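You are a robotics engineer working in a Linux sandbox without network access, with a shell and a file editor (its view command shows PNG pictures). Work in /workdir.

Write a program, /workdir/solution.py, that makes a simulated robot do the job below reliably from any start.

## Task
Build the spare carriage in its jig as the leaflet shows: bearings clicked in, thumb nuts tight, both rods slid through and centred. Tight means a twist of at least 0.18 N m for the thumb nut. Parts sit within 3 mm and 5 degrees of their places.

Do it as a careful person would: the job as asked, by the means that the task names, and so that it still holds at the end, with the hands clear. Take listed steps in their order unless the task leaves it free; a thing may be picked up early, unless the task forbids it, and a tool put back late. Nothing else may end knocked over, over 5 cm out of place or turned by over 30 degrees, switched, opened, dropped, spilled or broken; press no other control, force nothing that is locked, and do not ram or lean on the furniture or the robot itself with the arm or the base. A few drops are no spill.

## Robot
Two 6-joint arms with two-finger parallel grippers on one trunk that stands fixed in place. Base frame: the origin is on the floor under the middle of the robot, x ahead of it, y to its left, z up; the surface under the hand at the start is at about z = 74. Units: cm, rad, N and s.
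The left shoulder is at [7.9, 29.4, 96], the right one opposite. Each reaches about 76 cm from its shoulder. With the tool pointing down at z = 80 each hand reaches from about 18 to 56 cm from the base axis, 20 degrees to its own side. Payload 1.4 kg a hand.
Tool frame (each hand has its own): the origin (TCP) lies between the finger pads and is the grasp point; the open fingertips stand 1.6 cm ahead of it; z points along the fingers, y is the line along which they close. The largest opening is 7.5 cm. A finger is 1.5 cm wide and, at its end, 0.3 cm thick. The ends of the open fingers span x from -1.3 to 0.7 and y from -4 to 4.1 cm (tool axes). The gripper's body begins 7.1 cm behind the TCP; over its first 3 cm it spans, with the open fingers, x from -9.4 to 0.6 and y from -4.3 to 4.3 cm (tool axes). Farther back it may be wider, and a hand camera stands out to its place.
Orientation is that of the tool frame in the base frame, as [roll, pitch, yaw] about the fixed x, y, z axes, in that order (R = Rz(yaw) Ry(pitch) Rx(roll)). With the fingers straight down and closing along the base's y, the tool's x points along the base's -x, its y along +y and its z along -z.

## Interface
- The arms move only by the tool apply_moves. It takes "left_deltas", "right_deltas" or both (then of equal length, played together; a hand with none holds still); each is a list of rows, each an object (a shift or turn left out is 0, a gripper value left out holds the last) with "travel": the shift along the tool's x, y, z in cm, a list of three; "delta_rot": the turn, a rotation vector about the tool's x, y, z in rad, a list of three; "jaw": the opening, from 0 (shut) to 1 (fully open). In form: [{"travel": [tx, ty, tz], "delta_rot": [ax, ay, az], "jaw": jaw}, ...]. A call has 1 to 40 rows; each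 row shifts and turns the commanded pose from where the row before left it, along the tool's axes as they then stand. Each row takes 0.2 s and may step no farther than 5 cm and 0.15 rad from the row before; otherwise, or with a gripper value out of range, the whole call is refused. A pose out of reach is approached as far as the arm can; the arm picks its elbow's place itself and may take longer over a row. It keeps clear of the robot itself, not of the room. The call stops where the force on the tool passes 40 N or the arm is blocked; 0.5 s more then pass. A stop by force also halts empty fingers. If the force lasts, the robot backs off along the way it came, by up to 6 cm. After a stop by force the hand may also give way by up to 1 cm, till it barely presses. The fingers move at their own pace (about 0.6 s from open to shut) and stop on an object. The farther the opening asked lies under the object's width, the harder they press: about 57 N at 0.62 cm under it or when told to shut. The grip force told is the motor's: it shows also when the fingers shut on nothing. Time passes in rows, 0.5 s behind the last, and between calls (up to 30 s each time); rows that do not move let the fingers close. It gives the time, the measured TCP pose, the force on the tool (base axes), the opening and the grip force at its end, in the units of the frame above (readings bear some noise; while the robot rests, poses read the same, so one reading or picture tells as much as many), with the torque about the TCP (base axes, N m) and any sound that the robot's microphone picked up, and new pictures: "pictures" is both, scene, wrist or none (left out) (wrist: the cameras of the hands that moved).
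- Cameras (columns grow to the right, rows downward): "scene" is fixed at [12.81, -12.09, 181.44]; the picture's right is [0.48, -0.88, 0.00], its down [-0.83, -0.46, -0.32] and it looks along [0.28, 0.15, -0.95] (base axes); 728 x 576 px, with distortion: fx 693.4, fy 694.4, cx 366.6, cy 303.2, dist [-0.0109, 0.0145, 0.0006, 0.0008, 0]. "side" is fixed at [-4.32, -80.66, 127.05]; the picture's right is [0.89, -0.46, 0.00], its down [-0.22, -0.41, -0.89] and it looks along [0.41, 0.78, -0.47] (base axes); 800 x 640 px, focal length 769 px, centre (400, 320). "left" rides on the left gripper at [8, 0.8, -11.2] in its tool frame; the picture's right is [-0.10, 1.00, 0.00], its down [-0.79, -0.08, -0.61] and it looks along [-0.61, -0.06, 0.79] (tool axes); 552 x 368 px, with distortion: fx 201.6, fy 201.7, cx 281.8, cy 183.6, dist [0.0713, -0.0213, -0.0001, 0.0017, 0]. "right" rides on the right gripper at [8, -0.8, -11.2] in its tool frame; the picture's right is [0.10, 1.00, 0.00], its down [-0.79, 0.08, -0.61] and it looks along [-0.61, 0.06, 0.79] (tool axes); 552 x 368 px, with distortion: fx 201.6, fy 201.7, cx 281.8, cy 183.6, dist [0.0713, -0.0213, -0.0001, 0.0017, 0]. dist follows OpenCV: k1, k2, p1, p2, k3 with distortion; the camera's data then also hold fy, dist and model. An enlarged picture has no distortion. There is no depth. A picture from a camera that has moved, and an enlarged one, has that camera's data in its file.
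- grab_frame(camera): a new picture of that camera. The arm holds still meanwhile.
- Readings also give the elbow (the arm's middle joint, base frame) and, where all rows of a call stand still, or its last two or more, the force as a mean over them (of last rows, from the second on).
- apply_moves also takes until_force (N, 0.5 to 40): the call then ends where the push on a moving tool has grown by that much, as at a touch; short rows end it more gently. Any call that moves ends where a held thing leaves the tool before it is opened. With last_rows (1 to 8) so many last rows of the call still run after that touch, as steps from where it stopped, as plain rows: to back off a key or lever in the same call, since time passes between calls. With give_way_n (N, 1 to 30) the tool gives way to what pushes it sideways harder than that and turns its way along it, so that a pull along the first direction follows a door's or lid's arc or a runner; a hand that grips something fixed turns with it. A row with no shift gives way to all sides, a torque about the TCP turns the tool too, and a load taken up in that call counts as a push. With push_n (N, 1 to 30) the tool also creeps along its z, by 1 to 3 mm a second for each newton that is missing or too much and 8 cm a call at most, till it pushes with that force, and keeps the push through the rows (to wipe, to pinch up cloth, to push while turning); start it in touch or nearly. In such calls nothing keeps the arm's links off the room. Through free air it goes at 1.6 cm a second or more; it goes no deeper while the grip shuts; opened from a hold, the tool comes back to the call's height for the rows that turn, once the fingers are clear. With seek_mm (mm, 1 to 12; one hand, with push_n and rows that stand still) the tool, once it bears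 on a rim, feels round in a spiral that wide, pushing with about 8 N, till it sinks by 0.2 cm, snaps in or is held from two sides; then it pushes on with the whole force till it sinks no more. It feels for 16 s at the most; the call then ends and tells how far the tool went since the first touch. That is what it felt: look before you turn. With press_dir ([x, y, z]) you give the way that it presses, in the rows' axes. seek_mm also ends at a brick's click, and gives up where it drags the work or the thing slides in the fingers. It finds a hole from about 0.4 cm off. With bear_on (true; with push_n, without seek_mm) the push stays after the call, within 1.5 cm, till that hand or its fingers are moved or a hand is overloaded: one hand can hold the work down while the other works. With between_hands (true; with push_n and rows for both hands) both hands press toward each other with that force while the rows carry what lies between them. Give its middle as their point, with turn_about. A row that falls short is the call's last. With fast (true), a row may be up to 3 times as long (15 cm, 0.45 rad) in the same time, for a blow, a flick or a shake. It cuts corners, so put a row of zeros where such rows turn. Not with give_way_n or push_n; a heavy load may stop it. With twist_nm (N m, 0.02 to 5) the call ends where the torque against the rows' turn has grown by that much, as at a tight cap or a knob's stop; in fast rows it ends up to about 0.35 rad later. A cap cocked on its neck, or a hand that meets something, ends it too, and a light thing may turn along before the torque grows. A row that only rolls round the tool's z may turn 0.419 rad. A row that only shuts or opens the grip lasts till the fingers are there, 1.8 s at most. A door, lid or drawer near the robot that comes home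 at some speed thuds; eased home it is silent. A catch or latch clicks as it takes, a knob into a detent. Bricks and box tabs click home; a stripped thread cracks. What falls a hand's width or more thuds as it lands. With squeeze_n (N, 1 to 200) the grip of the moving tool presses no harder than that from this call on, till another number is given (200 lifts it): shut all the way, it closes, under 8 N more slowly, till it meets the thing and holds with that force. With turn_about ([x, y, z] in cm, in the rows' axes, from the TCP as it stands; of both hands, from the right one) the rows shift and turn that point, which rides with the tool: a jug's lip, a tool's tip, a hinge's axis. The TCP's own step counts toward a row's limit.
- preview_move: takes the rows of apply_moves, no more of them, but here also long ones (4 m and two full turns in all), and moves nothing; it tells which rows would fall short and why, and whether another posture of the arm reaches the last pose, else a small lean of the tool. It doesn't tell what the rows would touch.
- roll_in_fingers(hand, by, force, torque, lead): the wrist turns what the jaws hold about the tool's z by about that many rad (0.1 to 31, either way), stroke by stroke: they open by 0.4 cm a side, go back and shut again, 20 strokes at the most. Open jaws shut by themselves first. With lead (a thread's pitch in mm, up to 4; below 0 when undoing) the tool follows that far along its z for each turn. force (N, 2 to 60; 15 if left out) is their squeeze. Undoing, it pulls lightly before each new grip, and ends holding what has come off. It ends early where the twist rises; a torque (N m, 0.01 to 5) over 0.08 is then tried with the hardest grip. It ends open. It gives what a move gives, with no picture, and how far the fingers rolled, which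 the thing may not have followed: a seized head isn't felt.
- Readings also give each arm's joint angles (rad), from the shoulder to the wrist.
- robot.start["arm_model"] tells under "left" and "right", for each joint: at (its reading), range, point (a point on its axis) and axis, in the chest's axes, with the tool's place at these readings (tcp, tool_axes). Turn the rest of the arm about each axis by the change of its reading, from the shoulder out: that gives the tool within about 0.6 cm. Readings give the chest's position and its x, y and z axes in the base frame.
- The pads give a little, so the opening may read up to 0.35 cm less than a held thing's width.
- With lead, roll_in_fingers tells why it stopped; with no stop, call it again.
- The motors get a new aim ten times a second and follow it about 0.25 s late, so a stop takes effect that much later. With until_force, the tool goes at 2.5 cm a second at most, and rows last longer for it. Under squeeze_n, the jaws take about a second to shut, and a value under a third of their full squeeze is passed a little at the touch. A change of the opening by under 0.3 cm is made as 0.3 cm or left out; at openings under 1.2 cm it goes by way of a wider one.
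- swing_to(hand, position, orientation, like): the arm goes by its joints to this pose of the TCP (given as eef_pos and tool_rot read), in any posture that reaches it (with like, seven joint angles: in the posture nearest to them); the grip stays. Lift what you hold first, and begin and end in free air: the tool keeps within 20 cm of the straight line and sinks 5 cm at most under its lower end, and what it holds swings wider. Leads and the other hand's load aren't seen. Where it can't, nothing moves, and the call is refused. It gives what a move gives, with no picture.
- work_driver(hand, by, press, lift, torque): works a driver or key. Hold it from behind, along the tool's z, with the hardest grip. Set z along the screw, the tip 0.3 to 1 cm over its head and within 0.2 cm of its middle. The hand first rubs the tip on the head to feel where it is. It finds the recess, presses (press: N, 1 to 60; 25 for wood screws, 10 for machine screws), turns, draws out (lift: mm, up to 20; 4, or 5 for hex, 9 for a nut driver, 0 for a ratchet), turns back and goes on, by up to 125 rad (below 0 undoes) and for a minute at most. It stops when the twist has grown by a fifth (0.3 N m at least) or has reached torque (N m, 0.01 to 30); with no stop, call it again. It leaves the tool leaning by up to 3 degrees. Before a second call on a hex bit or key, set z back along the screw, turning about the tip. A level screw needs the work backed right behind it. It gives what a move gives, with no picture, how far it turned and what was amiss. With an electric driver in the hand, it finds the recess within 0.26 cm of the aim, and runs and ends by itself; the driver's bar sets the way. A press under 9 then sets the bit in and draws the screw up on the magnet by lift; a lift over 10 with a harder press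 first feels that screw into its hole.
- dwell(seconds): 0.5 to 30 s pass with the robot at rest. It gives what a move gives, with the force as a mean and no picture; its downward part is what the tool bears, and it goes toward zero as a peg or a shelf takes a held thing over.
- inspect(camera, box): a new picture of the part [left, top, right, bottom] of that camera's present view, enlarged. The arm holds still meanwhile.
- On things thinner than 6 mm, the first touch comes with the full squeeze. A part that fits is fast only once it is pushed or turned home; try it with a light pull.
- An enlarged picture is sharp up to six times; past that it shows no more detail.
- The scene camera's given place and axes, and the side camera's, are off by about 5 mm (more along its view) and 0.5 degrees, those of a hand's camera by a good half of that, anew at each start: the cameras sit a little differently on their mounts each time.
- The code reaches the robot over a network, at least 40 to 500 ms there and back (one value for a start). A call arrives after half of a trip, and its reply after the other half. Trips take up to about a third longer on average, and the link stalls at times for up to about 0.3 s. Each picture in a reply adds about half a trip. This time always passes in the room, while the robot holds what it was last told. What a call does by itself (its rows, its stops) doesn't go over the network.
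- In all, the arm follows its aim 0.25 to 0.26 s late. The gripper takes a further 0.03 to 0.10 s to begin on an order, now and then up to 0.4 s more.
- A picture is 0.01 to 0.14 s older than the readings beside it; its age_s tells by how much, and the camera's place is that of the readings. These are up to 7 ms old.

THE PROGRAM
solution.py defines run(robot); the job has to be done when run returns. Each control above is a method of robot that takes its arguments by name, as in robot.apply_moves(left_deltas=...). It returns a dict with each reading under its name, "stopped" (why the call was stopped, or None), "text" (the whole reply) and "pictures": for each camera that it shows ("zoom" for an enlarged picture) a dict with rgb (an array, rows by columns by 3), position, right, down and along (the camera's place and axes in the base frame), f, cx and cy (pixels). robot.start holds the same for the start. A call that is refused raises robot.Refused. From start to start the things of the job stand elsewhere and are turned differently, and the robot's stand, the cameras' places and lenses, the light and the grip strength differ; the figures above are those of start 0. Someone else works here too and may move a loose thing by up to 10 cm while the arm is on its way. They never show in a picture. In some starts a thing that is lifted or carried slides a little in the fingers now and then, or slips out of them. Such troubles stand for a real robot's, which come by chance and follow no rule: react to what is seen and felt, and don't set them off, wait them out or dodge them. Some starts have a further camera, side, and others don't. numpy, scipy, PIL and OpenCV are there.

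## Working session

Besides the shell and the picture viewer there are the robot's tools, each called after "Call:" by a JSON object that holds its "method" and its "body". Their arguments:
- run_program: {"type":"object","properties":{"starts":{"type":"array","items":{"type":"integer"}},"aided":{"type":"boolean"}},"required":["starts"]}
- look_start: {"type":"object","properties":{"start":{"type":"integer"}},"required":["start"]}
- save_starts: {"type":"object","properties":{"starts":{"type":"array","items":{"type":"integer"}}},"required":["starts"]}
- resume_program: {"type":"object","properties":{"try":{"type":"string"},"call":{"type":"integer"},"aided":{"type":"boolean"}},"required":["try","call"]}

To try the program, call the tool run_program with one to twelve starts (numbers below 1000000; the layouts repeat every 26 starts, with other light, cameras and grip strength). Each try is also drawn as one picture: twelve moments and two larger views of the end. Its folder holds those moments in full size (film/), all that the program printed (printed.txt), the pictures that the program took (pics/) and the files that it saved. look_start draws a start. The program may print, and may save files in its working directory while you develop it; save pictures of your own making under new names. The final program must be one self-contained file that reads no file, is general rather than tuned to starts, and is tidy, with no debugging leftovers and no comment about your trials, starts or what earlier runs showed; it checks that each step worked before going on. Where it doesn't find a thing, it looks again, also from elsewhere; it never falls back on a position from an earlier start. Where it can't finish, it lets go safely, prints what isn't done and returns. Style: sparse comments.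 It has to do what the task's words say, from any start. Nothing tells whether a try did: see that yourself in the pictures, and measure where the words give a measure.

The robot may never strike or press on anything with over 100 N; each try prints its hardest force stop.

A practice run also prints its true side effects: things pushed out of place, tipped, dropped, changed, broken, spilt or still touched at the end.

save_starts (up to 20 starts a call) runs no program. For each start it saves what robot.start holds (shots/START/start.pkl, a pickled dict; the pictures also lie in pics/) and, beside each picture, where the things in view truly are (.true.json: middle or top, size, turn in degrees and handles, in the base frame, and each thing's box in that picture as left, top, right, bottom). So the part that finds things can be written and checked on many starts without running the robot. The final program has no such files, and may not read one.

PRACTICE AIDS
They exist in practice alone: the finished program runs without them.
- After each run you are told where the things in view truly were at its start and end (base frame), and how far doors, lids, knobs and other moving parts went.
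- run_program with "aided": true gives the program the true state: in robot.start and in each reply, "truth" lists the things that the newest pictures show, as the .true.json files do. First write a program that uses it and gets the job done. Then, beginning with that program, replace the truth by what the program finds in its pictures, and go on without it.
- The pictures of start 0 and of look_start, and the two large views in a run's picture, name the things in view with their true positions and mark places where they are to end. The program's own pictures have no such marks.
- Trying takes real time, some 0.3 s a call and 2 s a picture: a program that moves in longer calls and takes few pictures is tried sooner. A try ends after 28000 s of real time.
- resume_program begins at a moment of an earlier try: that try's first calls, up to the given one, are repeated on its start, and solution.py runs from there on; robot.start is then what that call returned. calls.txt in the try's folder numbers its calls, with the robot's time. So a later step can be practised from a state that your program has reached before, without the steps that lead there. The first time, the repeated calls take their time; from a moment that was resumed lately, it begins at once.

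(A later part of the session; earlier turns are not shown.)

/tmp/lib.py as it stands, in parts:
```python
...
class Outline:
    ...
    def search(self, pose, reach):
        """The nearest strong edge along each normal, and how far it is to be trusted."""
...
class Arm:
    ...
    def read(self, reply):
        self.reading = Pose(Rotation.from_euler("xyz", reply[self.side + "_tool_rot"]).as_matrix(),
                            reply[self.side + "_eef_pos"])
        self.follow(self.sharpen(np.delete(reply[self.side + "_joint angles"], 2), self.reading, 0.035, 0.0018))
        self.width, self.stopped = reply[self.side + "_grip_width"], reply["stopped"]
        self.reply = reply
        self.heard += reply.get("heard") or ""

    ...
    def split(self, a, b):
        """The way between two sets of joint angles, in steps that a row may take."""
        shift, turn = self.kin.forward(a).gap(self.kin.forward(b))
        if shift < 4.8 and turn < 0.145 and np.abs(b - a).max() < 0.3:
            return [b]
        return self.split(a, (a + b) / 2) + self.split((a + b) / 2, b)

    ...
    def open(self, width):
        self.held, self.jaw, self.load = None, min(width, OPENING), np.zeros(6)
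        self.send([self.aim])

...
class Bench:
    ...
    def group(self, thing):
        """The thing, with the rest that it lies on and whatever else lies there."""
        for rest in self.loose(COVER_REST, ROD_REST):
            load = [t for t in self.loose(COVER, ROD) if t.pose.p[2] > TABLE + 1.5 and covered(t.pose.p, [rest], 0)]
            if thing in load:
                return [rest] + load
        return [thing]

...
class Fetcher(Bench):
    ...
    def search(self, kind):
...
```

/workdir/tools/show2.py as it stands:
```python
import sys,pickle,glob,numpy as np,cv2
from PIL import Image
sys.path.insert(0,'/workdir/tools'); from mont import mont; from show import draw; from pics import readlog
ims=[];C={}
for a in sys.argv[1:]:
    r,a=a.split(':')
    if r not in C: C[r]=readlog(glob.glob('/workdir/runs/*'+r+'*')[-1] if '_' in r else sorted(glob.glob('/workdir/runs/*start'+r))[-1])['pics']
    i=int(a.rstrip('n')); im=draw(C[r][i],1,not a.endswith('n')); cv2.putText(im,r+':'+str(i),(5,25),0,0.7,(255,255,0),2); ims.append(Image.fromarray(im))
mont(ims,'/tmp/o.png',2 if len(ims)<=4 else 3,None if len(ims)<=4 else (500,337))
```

```bash
cd /workdir && python3 tools/show2.py 7281:144 7281:145 7281:148 7281:159 7281:162 7281:162n; sed -n '/def measure(/,/def seen_at/p' src/g_bench.py
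```

```text
    def measure(self, arm, thing, enough=0.5):
        """Fits a loose thing in a close picture; its size tells how high the hand is."""
        kind = thing.kind
        if kind not in SMALL:
            high = self.refit(arm.look_at(thing.pose(1.2 * kind.points)), thing, 1.5)
            arm.trim = arm.trim.moved(-(high or 0) * UP)
            return high is not None
        pic = arm.look_at(footprint(thing.pose.p, 2.0), kind.zoom)
        taller = [t for t in self.things if (t.mounted or t.kind not in (*SMALL, PLATFORM, LEAFLET))
                  and t.pose(t.kind.points)[:, 2].max() > thing.pose.p[2] + 0.3]
        fit = hunt(pic, kind.solids, pic.pose.inv() @ thing.pose, stiffness(0.4, 0.12), [pic.hand] + scene(pic, taller), 0.8)
        seen = pic.pose @ fit.pose
        note('measure', kind.name, fit.support, fit.count, seen.p - thing.pose.p, seen.R[:, 2]); snap('measure', fit, [pic])  #DBG
        if fit.support < enough or fit.count < 30:
            return False
        thing.pose = seen
        arm.trim = arm.trim.moved(self.at_rest(thing).pose.p - seen.p)
        return True

    def measure_held(self, arm, close=None):
        """Fits the held thing between the fingers."""
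        kind, tool = arm.held.kind, arm.eye.inv()
        if kind is ROD:
            return self.measure_rod(arm, close)
        pic = close or arm.look_at((arm.pose() @ arm.hold)(kind.points * 1.15), kind.zoom)
        pitch = 0.15 if kind in SMALL else 0.04
        firm, scale = stiffness(vec(0.2, 0.05, 0.2), vec(0.03, pitch, 0.03), tool.R), pic.f / 14
        reaches, fits = (max(0.15 * scale, 6), max(0.06 * scale, 4), 3, 2.5), []
        turns = (0,) if kind is BEARING and abs(arm.hold.R[1, 2]) > 0.9 else (0, 2 * pitch, -2 * pitch)
        for turn, x, z in itertools.product(turns, (0, -0.35, 0.35, -0.7, 0.7), (0, 0.35, -0.3, -0.65)):
            start = tool @ arm.hold.moved([x, 0, z]).turned([0, turn, 0])
            fits.append(Fit([pic], kind.solids, start, firm, [pic.hand], reaches))
            if fits[0].support > 0.72 or fits[-1].support > 0.85:
                break
        fit = max(fits, key=lambda f: f.support * min(1, f.count / 60) - 0.2 * norm(f.pose.p - tool(arm.hold.p)))
        note('held', kind.name, fit.support, fit.count, len(fits), twist(arm.hold, arm.eye @ fit.pose) * [1, 1, 1, 57, 57, 57], 'w', float(arm.width)); snap('held', fit, [pic])  #DBG
        if fit.support > 0.45 and fit.count > 25:
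            arm.rehold(arm.eye @ fit.pose)

    def measure_rod(self, arm, close):
        """A held rod's sides tell how it lies across the fingers, its ends how far it has slid and dipped."""
        whole, pose = arm.look_at((arm.pose() @ arm.hold)(ROD.points * 1.15)), arm.eye.inv() @ arm.hold
        pics = [whole] + [close] * bool(close)
        firm = stiffness(vec(0.01, 0.05, 0.01), vec(0.03, 0.001, 0.03), arm.eye.R.T)
        fit = Fit(pics, ROD.solids, pose, firm, [whole.hand], (8, 5, 3, 2.5))
        if fit.support > 0.45 and fit.count > 25:
            pose = fit.pose
        shift, clearness = rod_end([whole], pose, [whole.hand], -1, 1.6)
        if clearness > 10:
            pose = pose @ Pose(p=shift * UP)
        dip = close and rod_tip(close, pose)
        if dip is not None:
            pose = pose.turned(cross(pose.R[:, 2], dip) / 19, pose(-10 * UP))
        note('held rod', fit.support, fit.count, 'rear', float(shift), float(clearness), 'tip moved', (arm.eye @ pose)(10 * UP) - arm.hold(10 * UP), 'w', float(arm.width)); snap('held', fit, pics)  #DBG
        arm.rehold(arm.eye @ pose)

    def seen_at(self, arm, kind, seat, heights, enough=0.6):
```

View /tmp/o.png

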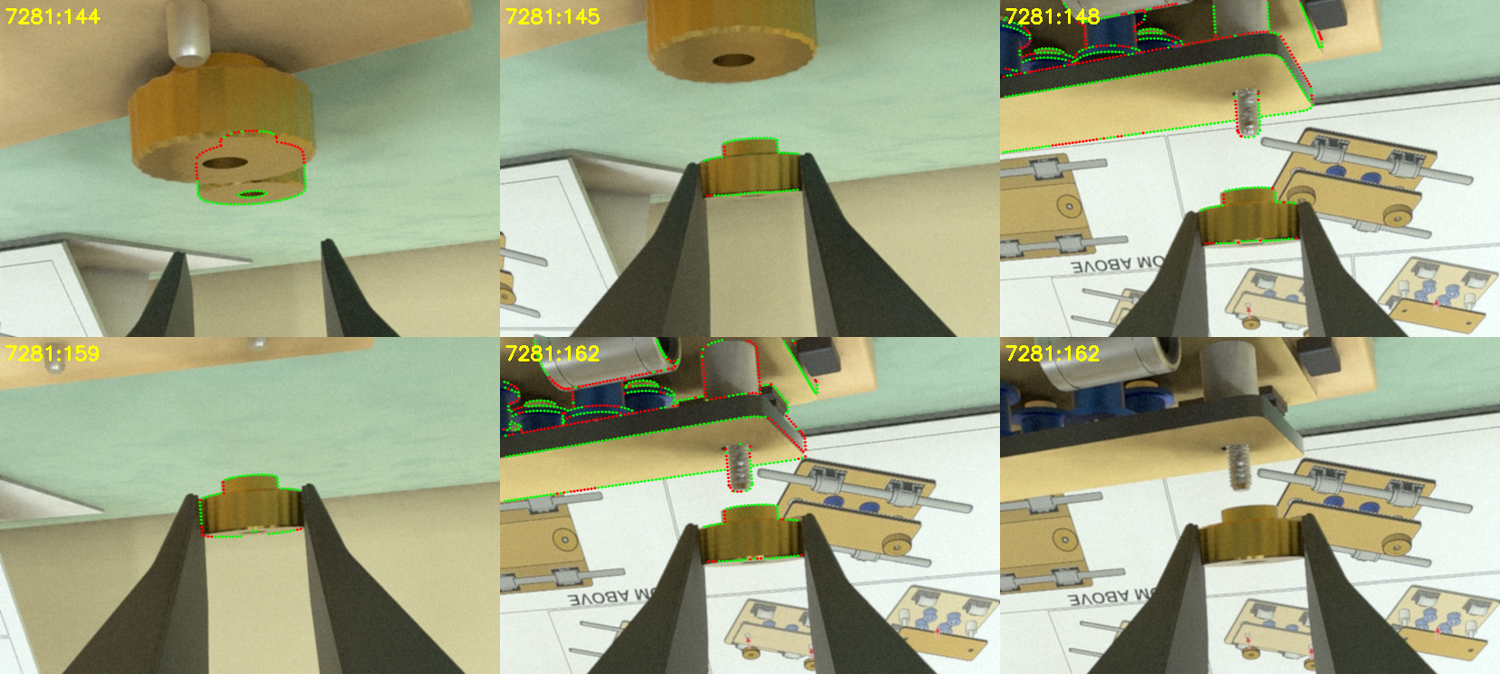

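```bash
cd /workdir && cat src/b_vision.py
```

```text
# ---------------------------------------------------------------- pictures and model fitting

ANY, DARK, GOLD, WOOD, STEEL, BLUE, WHITE, BRASS, SKIP = range(9)
TINT = {DARK: (40, 38, 40), GOLD: (200, 160, 80), WOOD: (200, 150, 95), BLUE: (25, 55, 130),
        WHITE: (200, 195, 180), BRASS: (170, 120, 30), ANY: (130, 150, 115)}


def contrast_table():
    """For two materials, the colour change expected across their border (zero: any change)."""
    table = np.zeros((9, 9, 3), np.float32)
    for a in TINT:
        for b in TINT:
            if a != b and (DARK in (a, b) or not {a, b} & {BRASS, WHITE}):
                table[a, b] = unit(vec(*TINT[b]) - vec(*TINT[a]))
    table[DARK, STEEL] = unit(np.ones(3))
    return table


CONTRAST = contrast_table()


class Picture:
    """An undistorted picture; pose is the camera's (x right, y down, z along the view)."""

    def __init__(self, data):
        self.f, self.c = float(data["f"]), vec(data["cx"], data["cy"])
        rgb = data["rgb"]
        self.h, self.w = rgb.shape[:2]
        if "dist" in data:
            K = np.array([[self.f, 0, self.c[0]], [0, data["fy"], self.c[1]], [0, 0, 1]])
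            rgb = cv2.undistort(rgb, K, np.asarray(data["dist"], float), None,
                                np.array([[self.f, 0, self.c[0]], [0, self.f, self.c[1]], [0, 0, 1]]))
        self.rgb = rgb.astype(np.float32)
        u, _, v = np.linalg.svd(np.array([data["right"], data["down"], data["along"]], float).T)
        self.pose = Pose(u @ v, data["position"])
        self.blurred = {}

    def smooth(self, sigma):
        if sigma not in self.blurred:
            self.blurred[sigma] = cv2.GaussianBlur(self.rgb, (0, 0), sigma)
        return self.blurred[sigma]

    def pixel(self, local):
        return self.f * local[..., :2] / np.maximum(local[..., 2:], 0.5) + self.c

    def project(self, points):
        return self.pixel(self.pose.inv()(points))

    def rays(self, uv):
        n = (np.asarray(uv, float) - self.c) / self.f
        return np.concatenate([n, np.ones_like(n[..., :1])], -1)

    def on_level(self, uv, z):
        d = self.rays(uv) @ self.pose.R.T
        return self.pose.p + d * ((z - self.pose.p[2]) / np.minimum(d[..., 2:], -1e-3))

    def inside(self, uv, margin=0):
        return np.all((uv >= margin) & (uv <= vec(self.w, self.h) - 1 - margin), -1)


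def sample(image, uv):
    uv = np.asarray(uv, np.float32)
    flat = uv.reshape(len(uv), -1, 2)
    out = cv2.remap(image, flat[..., 0], flat[..., 1], cv2.INTER_LINEAR, borderMode=cv2.BORDER_REPLICATE)
    return out.reshape(uv.shape[:-1] + image.shape[2:])


class Solid:
    """A convex solid between two rings of corners."""

    def __init__(self, low, high, side, cap=None, creased=False):
        n = len(low)
        self.corners = np.vstack([low, high]).astype(float)
        self.creased = creased
        c, i = self.corners, np.arange(n)
        j = (i + 1) % n
        cap_normal = lambda r: np.cross(r - r.mean(0), np.roll(r, -1, 0) - r.mean(0)).sum(0)
        normals = np.vstack([np.cross(c[j + n] - c[i], c[i + n] - c[j]), cap_normal(c[:n]), cap_normal(c[n:])])
        normals /= np.linalg.norm(normals, axis=1)[:, None]
        middles = np.vstack([(c[i] + c[j] + c[i + n] + c[j + n]) / 4, c[:n].mean(0), c[n:].mean(0)])
        normals *= np.sign(np.sum(normals * (middles - c.mean(0)), 1))[:, None]
        self.normals, self.offsets = normals, np.sum(normals * middles, 1)
        self.material = np.array([side] * n + [side if cap is None else cap] * 2)
        self.edges = np.vstack([np.c_[i, j, i, i * 0 + n], np.c_[i + n, j + n, i, i * 0 + n + 1],
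                                np.c_[j, j + n, i, j]])

    def placed(self, pose):
        other = copy.copy(self)
        other.corners, other.normals = pose(self.corners), self.normals @ pose.R.T
        other.offsets = self.offsets + other.normals @ pose.p
        return other

    def hit(self, eye, rays):
        slope = rays @ self.normals.T
        t = (self.offsets - self.normals @ eye) / np.where(np.abs(slope) < 1e-9, 1e-9, slope)
        enter = np.where(slope < 0, t, -np.inf)
        face = enter.argmax(1)
        near = enter[np.arange(len(rays)), face]
        far = np.where(slope >= 0, t, np.inf).min(1)
        return np.where((near < far) & (near > 0), near, np.inf), self.material[face]


def prism(outline, z0, z1, side, cap=None, **kw):
    outline = np.asarray(outline, float)
    return Solid(np.c_[outline, np.full(len(outline), z0)], np.c_[outline, np.full(len(outline), z1)], side, cap, **kw)


def oblong(x, y, hx, hy, radius=0.0):
    signs = ((1, 1), (-1, 1), (-1, -1), (1, -1))
    steps = np.linspace(0, math.pi / 2, 4) if radius else [0]
    return np.array([(x + sx * (hx - radius) + radius * math.cos(a + k * math.pi / 2),
                      y + sy * (hy - radius) + radius * math.sin(a + k * math.pi / 2))
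                     for k, (sx, sy) in enumerate(signs) for a in steps])


def ring(radius, z, n=32, x=0.0, y=0.0):
    a = np.arange(n) * 2 * math.pi / n
    r = radius * 2 / (1 + math.cos(math.pi / n))
    return np.c_[x + r * np.cos(a), y + r * np.sin(a), np.full(n, z)]


def cylinder(radius, z0, z1, side, cap=None, n=32, x=0.0, y=0.0, top=None, **kw):
    return Solid(ring(radius, z0, n, x, y), ring(top or radius, z1, n, x, y), side, cap, **kw)


def cast(pic, bodies, uv):
    """Depth and material seen at these pixels; bodies lists (solids, pose in the camera's axes)."""
    depth, material = np.full(len(uv), np.inf), np.full(len(uv), ANY)
    rays = pic.rays(uv)
    for solids, pose in bodies:
        eye = pose.inv().p
        for s in solids:
            local = pose(s.corners)
            if local[:, 2].max() < 0.5:
                continue
            px = pic.pixel(local)
            lo, hi = px.min(0), px.max(0)
            near = np.flatnonzero((uv[:, 0] >= lo[0]) & (uv[:, 0] <= hi[0]) & (uv[:, 1] >= lo[1]) & (uv[:, 1] <= hi[1]))
            if len(near):
                t, m = s.hit(eye, rays[near] @ pose.R)
                nearer = t < depth[near]
                depth[near[nearer]], material[near[nearer]] = t[nearer], m[nearer]
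    return depth, material


class Outline:
    """Points on the borders of a body that a picture should show."""

    def __init__(self, pic, solids, pose, others=(), spacing=4.0, clear=2.5, margin=3):
        eye = pose.inv().p
        a, b, inward, crease = [], [], [], []
        for s in solids:
            front = s.normals @ eye > s.offsets
            v0, v1, f0, f1 = s.edges.T
            rim = front[f0] != front[f1]
            fold = front[f0] & front[f1] & (f1 >= len(s.normals) - 2)
            fold &= (s.material[f0] != s.material[f1]) | s.creased
            keep = (rim | fold) & (s.material[0] != SKIP)
            a.append(s.corners[v0[keep]])
            b.append(s.corners[v1[keep]])
            inward.append(np.tile(s.corners.mean(0), (keep.sum(), 1)))
            crease.append(np.full(keep.sum(), s.creased))
        a, b, inward, crease = map(np.concatenate, (a, b, inward, crease))
        pa, pb = pic.pixel(pose(a)), pic.pixel(pose(b))
        length = np.minimum(np.linalg.norm(pb - pa, axis=1), 2000)
        start = np.r_[0, np.cumsum(length)]
        s = np.arange(spacing / 2, start[-1], spacing)
        e = np.searchsorted(start, s, "right") - 1
        points = a[e] + (b - a)[e] * ((s - start[e]) / length[e])[:, None]
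        local = pose(points)
        uv = pic.pixel(local)
        ok = pic.inside(uv, margin) & (local[:, 2] > 2)
        e, points, local, uv = e[ok], points[ok], local[ok], uv[ok]
        t = pic.pixel(local + 1e-3 * (b - a)[e] @ pose.R.T) - uv
        n = np.c_[t[:, 1], -t[:, 0]] / np.maximum(np.linalg.norm(t, axis=1), 1e-12)[:, None]
        n *= np.where(np.sum(n * (pic.pixel(pose(inward[e])) - uv), 1) > 0, -1, 1)[:, None]
        offsets = vec(-clear, -0.3, 0.3, clear)
        depth, m = cast(pic, [(solids, pose), *others], (uv + offsets[:, None, None] * n).reshape(-1, 2))
        depth, m = depth.reshape(4, -1), m.reshape(4, -1)
        slack = 0.2 + 4 * local[:, 2] / pic.f
        ok = (np.minimum(depth[1], depth[2]) > local[:, 2] - slack) & (np.minimum(depth[1], depth[2]) < local[:, 2] + 1)
        ok &= (m[1] != m[2]) | crease[e]
        ok &= (m[0] == m[1]) & (m[2] == m[3]) & (m[1] != SKIP) & (m[2] != SKIP)
        ok &= ~(np.isin(m[1], (GOLD, WOOD)) & np.isin(m[2], (GOLD, WOOD)))
        self.pic, self.points, self.normals = pic, points[ok], n[ok]
        self.inner, self.outer = m[1][ok], m[2][ok]

    def keep(self, mask):
        self.points, self.normals, self.inner, self.outer = (
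            x[mask] for x in (self.points, self.normals, self.inner, self.outer))
        return self

    def response(self, uv, steps, sigma):
        """Strength of the expected kind of edge at steps along the normals."""
        image, n = self.pic.smooth(sigma), self.normals[:, None]
        at = uv[:, None] + steps[None, :, None] * n
        slope = (sample(image, at + sigma * n) - sample(image, at - sigma * n))
        expected = CONTRAST[self.inner, self.outer]
        size = np.linalg.norm(slope, axis=2)
        along = np.einsum("nsc,nc->ns", slope, expected)
        return np.where(expected.any(1)[:, None], np.maximum(along, 0), size) * self.pic.inside(at, 1)

    def search(self, pose, reach):
        """The nearest strong edge along each normal, and how far it is to be trusted."""
        uv = self.pic.pixel(pose(self.points))
        step = max(0.5, reach / 12)
        steps = np.arange(-reach - step, reach + 1.5 * step, step)
        r = self.response(uv, steps, 1.0 if reach < 8 else 1.8)
        peak = (r[:, 1:-1] >= r[:, :-2]) & (r[:, 1:-1] > r[:, 2:])
        merit = np.sqrt(r[:, 1:-1]) * peak * np.exp(-0.5 * (steps[1:-1] / reach) ** 2)
        k, i = merit.argmax(1) + 1, np.arange(len(uv))
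        left, mid, right = r[i, k - 1], r[i, k], r[i, k + 1]
        shift = steps[k] + step * np.clip(0.5 * (right - left) / np.maximum(2 * mid - left - right, 1e-6), -1, 1)
        trust = np.clip((mid - 4) / 20, 0, 1) * (merit.max(1) > 0)
        return uv + shift[:, None] * self.normals, trust


def stiffness(shift, turn, axes=np.eye(3)):
    """Information matrix of a pose from its spreads (cm, rad) along the columns of axes."""
    W = np.zeros((6, 6))
    W[:3, :3] = axes @ np.diag(np.ones(3) / np.square(shift)) @ axes.T
    W[3:, 3:] = axes @ np.diag(np.ones(3) / np.square(turn)) @ axes.T
    return W


class Fit:
    """Fits a body's pose (camera axes) to the edges in pictures taken from one place."""

    def __init__(self, pics, solids, pose, firmness, others=(), reaches=(10, 5, 2.5), prior=None, spacing=4.0):
        prior = prior or pose
        self.pose, self.support, self.count, self.information = pose, 0.0, 0, firmness
        for reach in reaches:
            self.outlines = [o for o in (Outline(p, solids, self.pose, others, spacing) for p in pics) if len(o.points)]
            if not self.outlines:
                self.support, self.count = 0.0, 0
                return
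            for _ in range(2):
                self.settle([o.search(self.pose, reach) for o in self.outlines], reach, prior, firmness)

    def settle(self, found, reach, prior, firmness):
        trust = np.concatenate([t for _, t in found])
        self.count = len(trust)
        for scale in np.geomspace(reach, max(1.0, reach / 2.5), 4):
            rows, misses = [], []
            for o, (target, _) in zip(self.outlines, found):
                X = self.pose(o.points)
                g = o.pic.f / X[:, 2:] * np.c_[o.normals, -np.sum(o.normals * X[:, :2], 1) / X[:, 2]]
                rows.append(np.c_[g, np.cross(X - self.pose.p, g)])
                misses.append(np.sum((target - o.pic.pixel(X)) * o.normals, 1))
            J, self.miss = np.vstack(rows), np.concatenate(misses)
            self.weight = trust / (1 + (self.miss / scale) ** 2) ** 2
            w = self.weight / (0.25 * scale ** 2 * (1 + self.count / 40))
            self.information = J.T @ (J * w[:, None]) + firmness
            pull = np.r_[prior.p - self.pose.p, rotvec(prior.R @ self.pose.R.T)]
            d = np.linalg.solve(self.information, J.T @ (w * self.miss) + firmness @ pull)
            self.pose = Pose(rot(d[3:]) @ self.pose.R, self.pose.p + d[:3])
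        self.good = (np.abs(self.miss) < 1.3) & (trust > 0.2)
        self.support = float(self.good.mean())


def slide(pic, solids, pose, others, span, turns=(0.0,), full=40):
    """Coarse search: turns the camera, by up to span pixels, till the body's outline lies on edges."""
    k = max(1, int(round(span / 24)))
    image = cv2.resize(pic.smooth(0.8 * k), None, fx=1 / k, fy=1 / k, interpolation=cv2.INTER_AREA)
    gx, gy = (cv2.Sobel(image, cv2.CV_32F, dx, 1 - dx, scale=0.25) for dx in (1, 0))
    m = int(span / k) + 1
    pad = lambda g: np.pad(g, ((3 * m, 3 * m), (3 * m, 3 * m), (0, 0)))
    gx, gy = pad(gx), pad(gy)
    o = Outline(pic, solids, pose, others, 5.0, clear=1.0, margin=-span)
    if len(o.points) < 8:
        return pose
    o.keep(np.linspace(0, len(o.points) - 1, min(len(o.points), 220)).astype(int))
    expected = CONTRAST[o.inner, o.outer].astype(float)
    best, middle = (-1.0, pose), unit(pose(o.points).mean(0))
    d = np.arange(-m, m + 1)
    nearness = np.exp(-0.25 * (d[:, None] ** 2 + d ** 2) / m ** 2)
    for turn in turns:
        turned = pose.turned(turn * middle, np.zeros(3))
        at = np.round((pic.pixel(turned(o.points)) + 0.5) / k - 0.5).astype(int) + 3 * m
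        at = np.clip(at, m, np.array(gx.shape[1::-1]) - m - 1)
        total = np.zeros((2 * m + 1, 2 * m + 1))
        for (u, v), n, e in zip(at, o.normals, expected):
            window = np.s_[v - m:v + m + 1, u - m:u + m + 1]
            g = n[0] * gx[window] + n[1] * gy[window]
            total += np.minimum(np.maximum(g @ e, 0) if e.any() else np.linalg.norm(g, axis=2), full)
        total = cv2.GaussianBlur(total, (0, 0), 0.8) * nearness
        v, u = np.unravel_index(total.argmax(), total.shape)
        if total[v, u] > best[0]:
            aim = unit(pic.rays(pic.pixel(middle * 10) + k * vec(u - m, v - m)))
            best = total[v, u], turned.turned(np.cross(middle, aim), np.zeros(3))
    return best[1]


def hunt(pic, solids, pose, firmness, others, span):
    """The best of the fits begun at this pose and up to span cm beside it, nearer and farther."""
    scale = pic.f / norm(pose.p)
    reaches = max(0.2 * scale, 6), max(0.08 * scale, 4), 3, 2.5
    fits = [Fit([pic], solids, pose, firmness, others, reaches)]
    for depth in (1, 0.95, 1.05, 0.9, 1.1):
        if max(fit.support for fit in fits) < 0.88:
            start = slide(pic, solids, Pose(pose.R, depth * pose.p), others, int(span * scale), full=18)
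            fits.append(Fit([pic], solids, start, firmness, others, reaches[1:]))
    return max(fits, key=lambda fit: fit.support * min(1, fit.count / 60) - 0.8 * abs(norm(fit.pose.p) / norm(pose.p) - 1))
```

```bash
cd /workdir && cat > /tmp/hd.py <<'E'
import re,glob,sys,math
import numpy as np
rows=[]
num=lambda s:[float(x) for x in s.split()]
for d in sorted(glob.glob('runs/02[4-7]_*')):
    try: L=open(d+'/log.txt').read().splitlines()
    except: continue
    cur=None
    for l in L:
        m=re.search(r'^ *(\d+) c\d+ plan (\w+) \[(.*?)\] \[(.*?)\] (\w+) margin (\S+) merit \S+ z \[(.*?)\]',l)
        if m:
            if cur is None or cur['sh'] or cur['kind']!=m.group(2): 
                cur=dict(run=d[5:],kind=m.group(2),sh=[],feel=[],t=int(m.group(1)),end=''); rows.append(cur)
            cur.update(side=m.group(5),tilt=math.degrees(math.acos(-num(m.group(7))[2])),margin=m.group(6)); continue
        if cur is None: continue
        m=re.search(r' held (\w+) ([\d.]+) (\d+) (\d+) \[(.*?)\]',l)
        if m and m.group(1)==cur['kind']: cur['sh'].append(num(m.group(5))[:3])
        m=re.search(r'  feel (\S+) (\S+) (\S+) (\S+)',l)
        if m: cur['feel'].append((m.group(1),float(m.group(2)),float(m.group(3)),float(m.group(4))))
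        m=re.search(r' down \[(.*?)\]',l)
        if m: cur['end']+=' down '+m.group(1)
        m=re.search(r' turn -0.90 \w+ did \[.*?\] at \[(.*?)\]',l)
        if m: cur['end']+=' at '+m.group(1)
        if 'NOT DONE' in l: cur['end']+=' NOTDONE'
kind=sys.argv[1]
ray=np.array([-0.54,0,0.84])
for r in sorted(rows,key=lambda r:r['tilt']):
    if r['kind']==kind and r['feel'] and r['tilt']>float(sys.argv[2]):
        sh=np.array(r['sh'])@ray
        print(r['run'][2:],r['t'],r['side'][0],'%.0f'%r['tilt'],'ray',' '.join('%.2f'%s for s in sh[:4]),'sum %.2f'%sh.sum(),'n',len(r['feel']),'last %.2f %.2f %.2f'%r['feel'][-1][1:],r['end'])
E
python3 /tmp/hd.py nut 0
```

```text
6_start6260 918 r 11 ray -0.03 0.01 -0.01 sum -0.02 n 1 last 1.11 -0.31 -0.00  at -0.57 -0.   -1.07 NOTDONE
7_start7296 614 l 11 ray 0.18 0.03 0.00 sum 0.21 n 1 last 0.39 -0.02 -0.02  at -0.03  0.04 -0.12
6_start6244 917 l 20 ray 0.14 0.01 0.02 sum 0.17 n 1 last 0.43 -0.00 0.01  at -0.03 -0.05 -0.08
6_start6247 731 l 20 ray 0.03 0.00 0.01 sum 0.05 n 1 last 0.42 -0.03 0.02  at  0.04  0.01 -0.07
6_start6255 1061 l 20 ray 0.01 0.05 -0.01 sum 0.05 n 2 last 0.37 -0.08 0.02  at -0.1  -0.06 -0.2 
6_start6261 948 l 20 ray 0.07 -0.04 -0.01 sum 0.03 n 1 last 0.54 0.01 -0.01  at -0.01  0.02 -0.06
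7_start7301 655 l 20 ray 0.08 -0.01 -0.01 sum 0.05 n 1 last 0.34 -0.09 -0.02  at -0.1  -0.03 -0.12
6_start6255 727 r 24 ray 0.02 0.00 0.00 sum 0.02 n 1 last 0.39 0.03 0.12  at  0.03 -0.02 -0.23
6_start6263 601 l 24 ray 0.14 -0.02 0.00 sum 0.12 n 1 last 0.40 0.01 0.01  at -0.04  0.05 -0.3 
7_start7290 1117 l 24 ray 0.10 0.03 -0.01 sum 0.12 n 4 last 0.64 -0.28 -0.01  at -0.15 -0.18 -0.15
7_start7291 1682 r 24 ray 0.00 -0.03 0.05 sum 0.03 n 1 last 0.51 -0.05 -0.02  at -0.13  0.   -0.13
7_start7294 1455 r 24 ray 0.02 0.03 -0.04 sum 0.00 n 2 last 0.52 -0.13 0.04  at  0.02 -0.07 -0.01
6_start6242 698 l 30 ray 0.14 0.00 0.09 sum 0.22 n 1 last 0.76 -0.00 0.11  at  0.02 -0.1  -0.14
6_start6257 873 l 30 ray 0.01 0.02 0.01 sum 0.04 n 2 last 0.34 -0.03 0.04  at -0.07  0.09 -0.27
6_start6261 1327 l 30 ray -0.11 0.00 0.01 sum -0.09 n 2 last 0.43 -0.25 0.05  at -0.15 -0.11 -0.12
6_start6264 920 r 30 ray 0.02 0.01 -0.02 sum 0.00 n 5 last 0.47 -0.11 0.12  at -0.06 -0.16 -0.09
7_start6242 705 l 30 ray 0.09 -0.02 -0.01 0.06 sum 0.11 n 1 last 0.40 -0.01 0.00  at -0.04 -0.02 -0.19
7_start7281 913 r 30 ray 0.07 0.16 -0.02 sum 0.21 n 2 last 0.35 -0.14 0.04  at -0.06 -0.04 -0.05
7_start7301 969 l 30 ray -0.01 0.00 -0.01 sum -0.02 n 1 last 0.47 -0.11 0.04  at -0.06 -0.04 -0.17
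7_start7285 877 r 35 ray 0.12 0.02 0.00 sum 0.14 n 3 last 0.54 -0.07 0.01  at -0.15  0.04 -0.2 
7_start7290 1454 l 35 ray -0.04 0.00 -0.02 sum -0.06 n 3 last 0.63 -0.17 0.12  at -0.03 -0.1  -0.15
7_start7291 1140 l 35 ray 0.08 -0.01 0.01 -0.01 sum 0.07 n 3 last 0.34 -0.09 0.00  at -0.05  0.03 -0.11
7_start7280 665 l 40 ray 0.07 0.04 -0.05 0.02 sum 0.09 n 2 last 0.51 -0.30 0.05  at -0.19 -0.13 -0.08
7_start7280 961 l 40 ray 0.10 0.03 0.03 sum 0.16 n 2 last 0.50 -0.18 0.14  at -0.1  -0.19 -0.01
7_start7283 987 l 40 ray 0.06 0.04 0.02 sum 0.13 n 1 last 0.49 -0.11 0.02  at -0.12 -0.07 -0.21
6_start6242 1018 l 47 ray 0.17 0.02 0.02 0.03 sum 0.25 n 1 last 0.48 -0.04 -0.02  at -0.01 -0.06 -0.15
6_start6247 1161 l 47 ray 0.28 0.07 0.02 -0.05 sum 0.33 n 2 last 0.49 -0.25 0.23  at  0.06 -0.25 -0.16
6_start6252 1164 l 47 ray 0.03 -0.01 -0.01 0.02 sum 0.01 n 7 last 0.44 -0.26 0.05  at  0.09 -0.14 -0.09
6_start6263 909 l 47 ray 0.13 0.04 0.00 sum 0.17 n 2 last 0.44 -0.28 0.04  at  0.   -0.14 -0.11
7_start6242 1016 l 47 ray 0.20 0.03 -0.02 0.04 sum 0.24 n 2 last 0.50 -0.19 -0.01  at -0.16 -0.22 -0.28
7_start7294 711 l 47 ray 0.12 0.01 -0.02 sum 0.10 n 2 last 0.34 -0.34 -0.02  at -0.21 -0.22 -0.22
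6_start6252 783 r 50 ray 0.02 0.08 -0.02 sum 0.07 n 3 last 0.42 -0.13 0.01  at -0.1  -0.01  0.01
6_start6264 627 l 50 ray 0.21 0.11 -0.03 sum 0.29 n 2 last 0.69 -0.20 0.06  at  0.17 -0.09 -0.01
7_start7283 652 l 50 ray 0.21 0.00 0.02 sum 0.23 n 2 last 0.43 -0.23 -0.02  at -0.09 -0.18 -0.22
7_start7289 965 l 50 ray 0.06 -0.04 0.16 sum 0.18 n 1 last 0.52 -0.11 0.07  at  0.04  0.11 -0.15
7_start7289 1407 l 50 ray 0.08 0.00 0.01 0.01 sum 0.09 n 2 last 0.58 -0.28 0.04  at  0.02 -0.11 -0.15
7_start7296 889 l 50 ray 0.13 0.03 0.05 sum 0.21 n 1 last 0.42 0.05 0.03  at -0.07  0.   -0.25
6_start6260 609 r 52 ray 0.15 0.07 0.02 sum 0.24 n 1 last 0.50 0.06 -0.04  at -0.19  0.03 -0.05 NOTDONE
7_start6260 1237 r 52 ray 0.12 0.15 0.04 sum 0.32 n 3 last 0.54 -0.05 0.06  at -0.2   0.13 -0.06
7_start7281 696 l 52 ray 0.90 0.15 0.09 -0.04 sum 1.15 n 10 last 0.61 -0.16 -0.00  at  0.31  0.05 -0.17 NOTDONE
7_start7281 800 l 52 ray 0.34 0.36 0.19 0.12 sum 1.01 n 16 last 0.61 -0.48 0.16 
```

```bash
cd /workdir && python3 /tmp/hd.py spacer 24; python3 /tmp/hd.py idler 36
```

```text
6_start6248 597 l 24 ray 0.03 -0.01 0.01 sum 0.02 n 1 last 0.76 -0.02 0.00  down -0.07  0.04 -0.41
6_start6255 636 l 24 ray 0.14 -0.01 0.01 sum 0.15 n 1 last 0.97 -0.03 -0.00  down  0.01 -0.01 -0.02
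6_start6257 511 l 24 ray 0.08 -0.01 0.00 sum 0.07 n 1 last 0.66 -0.01 0.01  down  0.    0.01 -0.15
7_start7280 513 r 24 ray 0.13 -0.01 -0.01 sum 0.11 n 2 last 0.39 -0.11 -0.03  down  0.06 -0.04 -0.22
7_start7281 602 r 24 ray 0.03 0.05 -0.04 sum 0.04 n 2 last 0.53 -0.15 0.04  down -0.    0.04 -0.25
7_start7291 1017 r 24 ray 0.02 -0.01 0.02 sum 0.03 n 1 last 0.72 0.04 0.01  down -0.01 -0.01 -0.06
6_start6248 551 l 30 ray 0.03 -0.03 -0.01 sum -0.01 n 1 last 0.89 -0.05 0.01  down  0.04 -0.01 -0.02
7_start7285 763 r 30 ray -0.04 0.01 0.00 sum -0.04 n 2 last 0.60 -0.19 -0.01  down  0.15  0.05 -0.21
7_start7301 564 l 30 ray -0.06 0.09 0.00 sum 0.02 n 1 last 1.10 -0.01 0.01  down -0.07  0.08 -0.24
6_start6261 810 l 35 ray 0.12 0.01 0.00 sum 0.14 n 1 last 0.83 0.00 -0.01  down -0.03  0.02 -0.18
6_start6261 850 r 35 ray -0.18 0.00 0.00 sum -0.18 n 2 last 0.27 -0.26 0.00  down  0.15  0.07 -0.16
6_start6263 497 l 35 ray -0.00 0.13 0.07 sum 0.19 n 1 last 0.64 0.15 0.01  down -0.14  0.11 -0.2 
6_start6252 528 l 44 ray 0.37 -0.19 0.07 0.00 sum 0.25 n 2 last 0.40 -0.30 -0.01  down  0.18 -0.15 -0.06
6_start6260 517 r 44 ray -0.07 -0.04 -0.19 sum -0.30 n 2 last 0.49 -0.31 0.10  down  0.15  0.06 -0.22
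6_start6263 461 l 44 ray -0.16 0.02 0.05 sum -0.09 n 2 last 0.62 -0.39 0.03  down  0.25 -0.1  -0.16
7_start7280 563 l 44 ray 0.25 -0.09 0.01 sum 0.17 n 2 last 0.83 -0.35 -0.02  down  0.15 -0.2  -0.21
7_start7283 529 l 44 ray 0.21 0.10 0.02 sum 0.33 n 1 last 0.74 0.04 -0.01  down -0.1   0.05 -0.18
7_start7289 856 l 44 ray -0.08 0.01 0.02 sum -0.04 n 2 last 1.04 -0.36 0.03  down  0.21 -0.11 -0.18
7_start7294 539 l 44 ray -0.07 0.05 0.08 sum 0.06 n 2 last 0.77 -0.27 0.04  down  0.12 -0.04 -0.3 
7_start7296 538 l 44 ray 0.09 0.06 0.02 sum 0.17 n 1 last 0.70 0.08 -0.01  down -0.15  0.11 -0.23
7_start7301 530 l 44 ray 0.08 0.22 0.01 sum 0.31 n 1 last 0.68 -0.02 0.02  down -0.03  0.05 -0.12
6_start6247 627 l 47 ray -0.02 -0.21 0.02 sum -0.21 n 2 last 0.53 -0.36 0.04  down  0.19 -0.12 -0.25
6_start6252 575 l 47 ray -0.05 -0.22 0.11 0.06 sum -0.10 n 2 last 0.85 -0.24 -0.00  down  0.09 -0.11 -0.29
6_start6260 479 r 47 ray -0.18 0.04 -0.01 0.00 sum -0.15 n 2 last 0.38 -0.42 0.02  down  0.29  0.16 -0.29
7_start6260 515 r 47 ray -0.14 0.01 0.00 0.00 sum -0.13 n 3 last 0.03 0.41 0.00  down -0.64 -0.25 -0.42 NOTDONE
7_start6260 566 l 47 ray -0.18 -0.05 0.01 sum -0.22 n 2 last 0.52 -0.41 0.08  down  0.11  0.04 -1.88 NOTDONE
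7_start7283 564 l 47 ray -0.07 -0.04 -0.20 sum -0.31 n 2 last 1.47 -0.36 0.01  down  0.22 -0.2  -0.14
7_start7289 805 l 47 ray -0.16 -0.09 -0.03 sum -0.28 n 2 last 0.42 -0.41 0.01  down  0.29 -0.13 -0.16
7_start7290 1014 r 47 ray -0.17 -0.03 0.02 sum -0.18 n 5 last 1.98 -0.34 -0.07  down  0.26  0.07 -0.04
6_start6242 593 l 50 ray -0.06 -0.17 -0.01 0.01 sum -0.23 n 1 last 1.03 -0.23 0.06  down  0.18 -0.13 -0.27
6_start6244 520 l 50 ray 0.12 -0.16 -0.00 -0.00 sum -0.08 n 5 last 0.31 -0.33 0.11  down  0.3  -0.07 -0.18
6_start6264 543 r 50 ray -0.17 -0.06 0.06 sum -0.17 n 2 last 0.34 -0.38 0.04  down  0.31  0.15 -0.1 
7_start6242 599 l 50 ray -0.20 -0.01 0.00 sum -0.21 n 2 last 0.65 -0.29 -0.02  down  0.11 -0.17 -0.28
7_start7285 710 l 50 ray -0.25 0.14 0.03 sum -0.08 n 1 last 0.53 0.07 -0.01  down -0.08  0.04 -0.21
7_start7290 975 l 50 ray 0.15 0.02 -0.04 sum 0.14 n 2 last 0.50 -0.30 0.01  down  0.17 -0.03 -0.25
7_start7281 520 l 52 ray 0.01 -0.06 0.01 sum -0.04 n 1 last 0.68 -0.02 -0.06  down -0.04 -0.05 -0.23
7_start7291 979 l 52 ray 0.26 -0.05 0.11 sum 0.32 n 1 last 0.71 0.03 0.07  down -0.01  0.08 -0.18
7_start7294 614 l 52 ray -0.32 -0.03 -0.19 0.11 sum -0.44 n 2 last 0.86 -0.34 0.03  down  0.22 -0.15 -0.23
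6_start6252 358 l 40 ray -0.02 0.01 0.00 sum -0.01 n 1 last 0.96 0.02 -0.04  down -0.02 -0.03  0.05
6_start6261 455 l 40 ray -0.05 0.01 0.01 sum -0.03 n 1 last 0.81 0.01 0.01  down -0.04  0.05 -0.15
6_start6263 421 l 40 ray -0.04 -0.02 0.01 sum -0.04 n 1 last 0.77 0.02 -0.02  down -0.03 -0.   -0.24
6_start6264 378 l 40 ray 0.06 0.01 0.01 sum 0.08 n 1 last 0.71 0.01 -0.03  down -0.02 -0.02 -0.12
6_start6264 458 l 40 ray 0.04 0.01 0.03 sum 0.08 n 1 last 0.62 0.03 0.02  down  0.    0.03 -0.16
7_start7285 660 r 40 ray -0.11 0.01 0.00 sum -0.10 n 1 last 0.71 0.10 -0.03  down -0.02 -0.03  0.03
7_start7289 605 r 40 ray 0.01 0.01 0.00 sum 0.02 n 1 last 0.96 -0.07 0.02  down  0.06  0.06 -0.08
7_start7289 750 l 40 ray -0.02 0.01 0.01 sum 0.00 n 1 last 0.68 -0.02 -0.02  down -0.03 -0.01 -0.18
7_start7294 465 r 40 ray -0.07 0.00 0.01 sum -0.05 n 1 last 0.55 0.05 -0.03  down -0.04 -0.05 -0.26
7_start7296 333 l 40 ray 0.02 0.00 0.00 sum 0.02 n 1 last 0.73 0.03 0.00  down -0.03  0.02 -0.2 
7_start7301 494 l 40 ray -0.03 0.00 0.02 sum -0.01 n 1 last 0.81 0.05 0.03  down -0.    0.04 -0.05
7_start7285 527 r 44 ray 0.05 0.00 0.01 -0.01 sum 0.04 n 1 last 0.78 0.04 0.03  down -0.05  0.   -0.05
7_start7281 364 r 47 ray -0.00 0.02 -0.01 sum 0.01 n 1 last 0.66 0.08 -0.01  down -0.11 -0.04 -0.16
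6_start6252 430 l 50 ray 0.01 0.06 -0.05 sum 0.01 n 1 last 0.58 0.06 0.02  down -0.06  0.08 -0.18
7_start7290 933 l 50 ray -0.00 0.00 0.00 0.01 sum 0.01 n 1 last 0.76 0.01 -0.04  down -0.04 -0.02 -0.13
7_start7291 941 l 50 ray 0.04 0.07 -0.05 0.01 sum 0.07 n 1 last 0.66 0.04 0.03  down -0.06  0.1  -0.24
7_start7294 502 r 50 ray 0.06 0.00 0.00 sum 0.06 n 1 last 0.69 0.05 -0.01  down -0.08 -0.05 -0.24
6_start6252 324 r 52 ray 0.14 0.00 0.04 sum 0.18 n 1 last 0.62 0.08 0.08  down -0.13  0.02 -0.21
7_start7281 481 r 52 ray 0.06 0.00 0.01 sum 0.07 n 1 last 0.78 0.02 -0.02  down -0.04 -0.02 -0.06
7_start7294 391 r 52 ray 0.04 0.00 0.03 sum 0.07 n 1 last 0.49 0.13 -0.01  down -0.14 -0.07 -0.12
```

```bash
cd /workdir && for r in 6242 7280 7283 7285 7289 7294 7296 7301; do echo "== $r"; grep -h "SETBACK\|NOT DONE\|STUCK\|stopped\|pop\|SURPRISE\| stage\|crack\|thud\|rake" runs/027_start$r/log.txt | grep -v " fed " | cut -c1-170; grep -h "CHECKPOINT \(idler\|spacer\|cover\|nut\|rod\|bearing\)" runs/027_start$r/log.txt | awk '{printf "%s:%s ",substr($4,1,1),$1}'; tail -n1 runs/027_start$r/log.txt | cut -c1-60; done
```

```text
== 6242
   581 c358 rake spacer [72.47  3.08 75.  ] left [ 0.67 -0.56 -0.48] [ 0.64  0.77 -0.  ] [ 1.3  -1.09  0.86] [-3.44  2.9  -0.  ] spare 2.50
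b:82 b:161 b:214 b:268 i:330 i:369 i:412 i:451 s:500 s:547 c:646 n:705 n:1016 r:1334 r:1488   1606 c845 CPU 108.82
== 7280
b:80 b:153 b:209 b:258 i:339 i:384 i:428 i:473 s:513 s:563 c:613 n:665 n:961 r:1271 r:1389   1505 c829 CPU 84.54
== 7283
   154 c102 stage [40.5  -5.87 76.13] [-0.01  0.99  0.13]
b:74 b:135 b:227 b:290 i:370 i:408 i:445 i:488 s:529 s:564 c:604 n:652 n:987 r:1302 r:1423   1520 c917 CPU 86.18
== 7285
   140 c62    text right stopped in row 2 (right hand): the force on the tool passed its limit at 40 N (the readings are from after the stop); the commanded pose is now t
   140 c63 SETBACK stopped in row 2 (right hand): the force on the tool passed its limit at 40 N (the readings are from after the stop); the commanded pose is now the mea
   197 c96    text right stopped in row 2 (right hand): the force on the tool passed its limit at 40 N (the readings are from after the stop); the commanded pose is now t
   197 c97 SETBACK stopped in row 2 (right hand): the force on the tool passed its limit at 40 N (the readings are from after the stop); the commanded pose is now the mea
   204 c101 stage [40.27 -7.02 75.9 ] [-0.04  1.    0.05]
  1309 c667 stage [39.97 -0.47 75.61] [ 0.3  -0.28  0.91]
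  1671 c807    text right stopped in row 9 (right hand): the held thing left the tool; the commanded pose is now the measured one
b:94 b:285 b:353 b:423 i:527 i:570 i:618 i:660 s:710 s:763 c:828 n:877 n:1278 r:1696 r:1837   1983 c968 CPU 88.82
== 7289
   121 c59 stage [45.02  3.93 75.6 ] [0.   0.97 0.26]
   195 c100    text left stopped in row 4 (left hand): the arm was blocked (hand on something outside); the commanded pose is now the measured one
   298 c160    text right heard: snap | stopped in row 4 (right hand): the arm was blocked (hand on something outside); the commanded pose is now the measured one
   394 c218 SURPRISE [0 1 2 3 4 5] [0.002, -0.04, 0.101, -0.031, 0.001, -0.002] [-0.15  1.25  0.49  0.88  1.5   0.04]
   412 c226 rake bearing [73.98 39.26 74.75] left [ 0.79  0.38 -0.48] [ 0.43 -0.9  -0.  ] [1.94 0.94 0.63] [-2.7 -1.3 -0. ] spare 2.31
   458 c244 rake bearing [72.54 38.48 74.75] left [ 0.76  0.36 -0.54] [ 0.43 -0.9  -0.  ] [1.93 0.91 0.55] [-2.71 -1.28 -0.  ] spare 2.30
   508 c265 rake bearing [71.53 37.54 74.75] left [ 0.78 -0.16 -0.6 ] [ 0.2   0.98 -0.  ] [ 2.33 -0.47  0.46] [-2.94  0.59 -0.  ] spare 3.21
b:91 b:218 b:303 b:390 i:605 i:649 i:695 i:750 s:805 s:856 c:903 n:965 n:1407 r:1831 r:2277   2434 c1261 CPU 118.64
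== 7294
   322 c219 stage [44.65 -5.56 75.91] [ 0.04  1.   -0.03]
  1102 c712 rake nut [77.44 14.96 74.65] left [ 0.73 -0.42 -0.54] [ 0.5   0.87 -0.  ] [ 0.85 -0.49  0.87] [-5.2   2.99 -0.  ] spare 0.65
  1144 c734 rake nut [77.46 14.85 74.65] left [ 0.73 -0.42 -0.54] [ 0.5   0.87 -0.  ] [ 0.84 -0.49  0.87] [-5.2  3.  -0. ] spare 0.63
  1184 c755 rake nut [77.35 14.83 74.65] left [ 0.73 -0.42 -0.54] [ 0.5   0.87 -0.  ] [ 0.84 -0.49  0.87] [-5.2  3.  -0. ] spare 0.74
  1310 c827 rake nut [75.94 15.6  75.3 ] left [ 0.76 -0.43 -0.48] [ 0.49  0.87 -0.  ] [ 1.44 -0.82  1.15] [-5.22  2.97 -0.  ] spare 2.44
  1358 c848 rake nut [74.35 16.26 74.65] left [ 0.8  -0.05 -0.6 ] [-0.06 -1.   -0.  ] [ 2.27 -0.13  0.36] [-2.99  0.18 -0.  ] spare 1.56
  1396 c873 stage [45.32 -4.36 76.51] [-0.25 -0.95 -0.18]
  1441 c890 stage [44.53 -5.03 75.85] [ 0.11 -0.1   0.99]
  1750 c1038    text right stopped in row 20 (right hand): the held thing left the tool; the commanded pose is now the measured one
b:74 b:135 b:187 b:248 i:391 i:429 i:465 i:502 s:539 s:585 c:665 n:711 n:1078 r:1770 r:1878   1993 c1191 CPU 137.31
== 7296
   102 c59 stage [31.08  2.02 75.77] [0.   1.   0.03]
b:74 b:172 b:226 b:282 i:333 i:368 i:421 i:459 s:502 s:538 c:578 n:614 n:889 r:1167 r:1277   1444 c836 CPU 89.21
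== 7301
b:77 b:145 b:207 b:275 i:359 i:402 i:448 i:494 s:530 s:564 c:602 n:655 n:969 r:1254 r:1431   1545 c883 CPU 83.22
```

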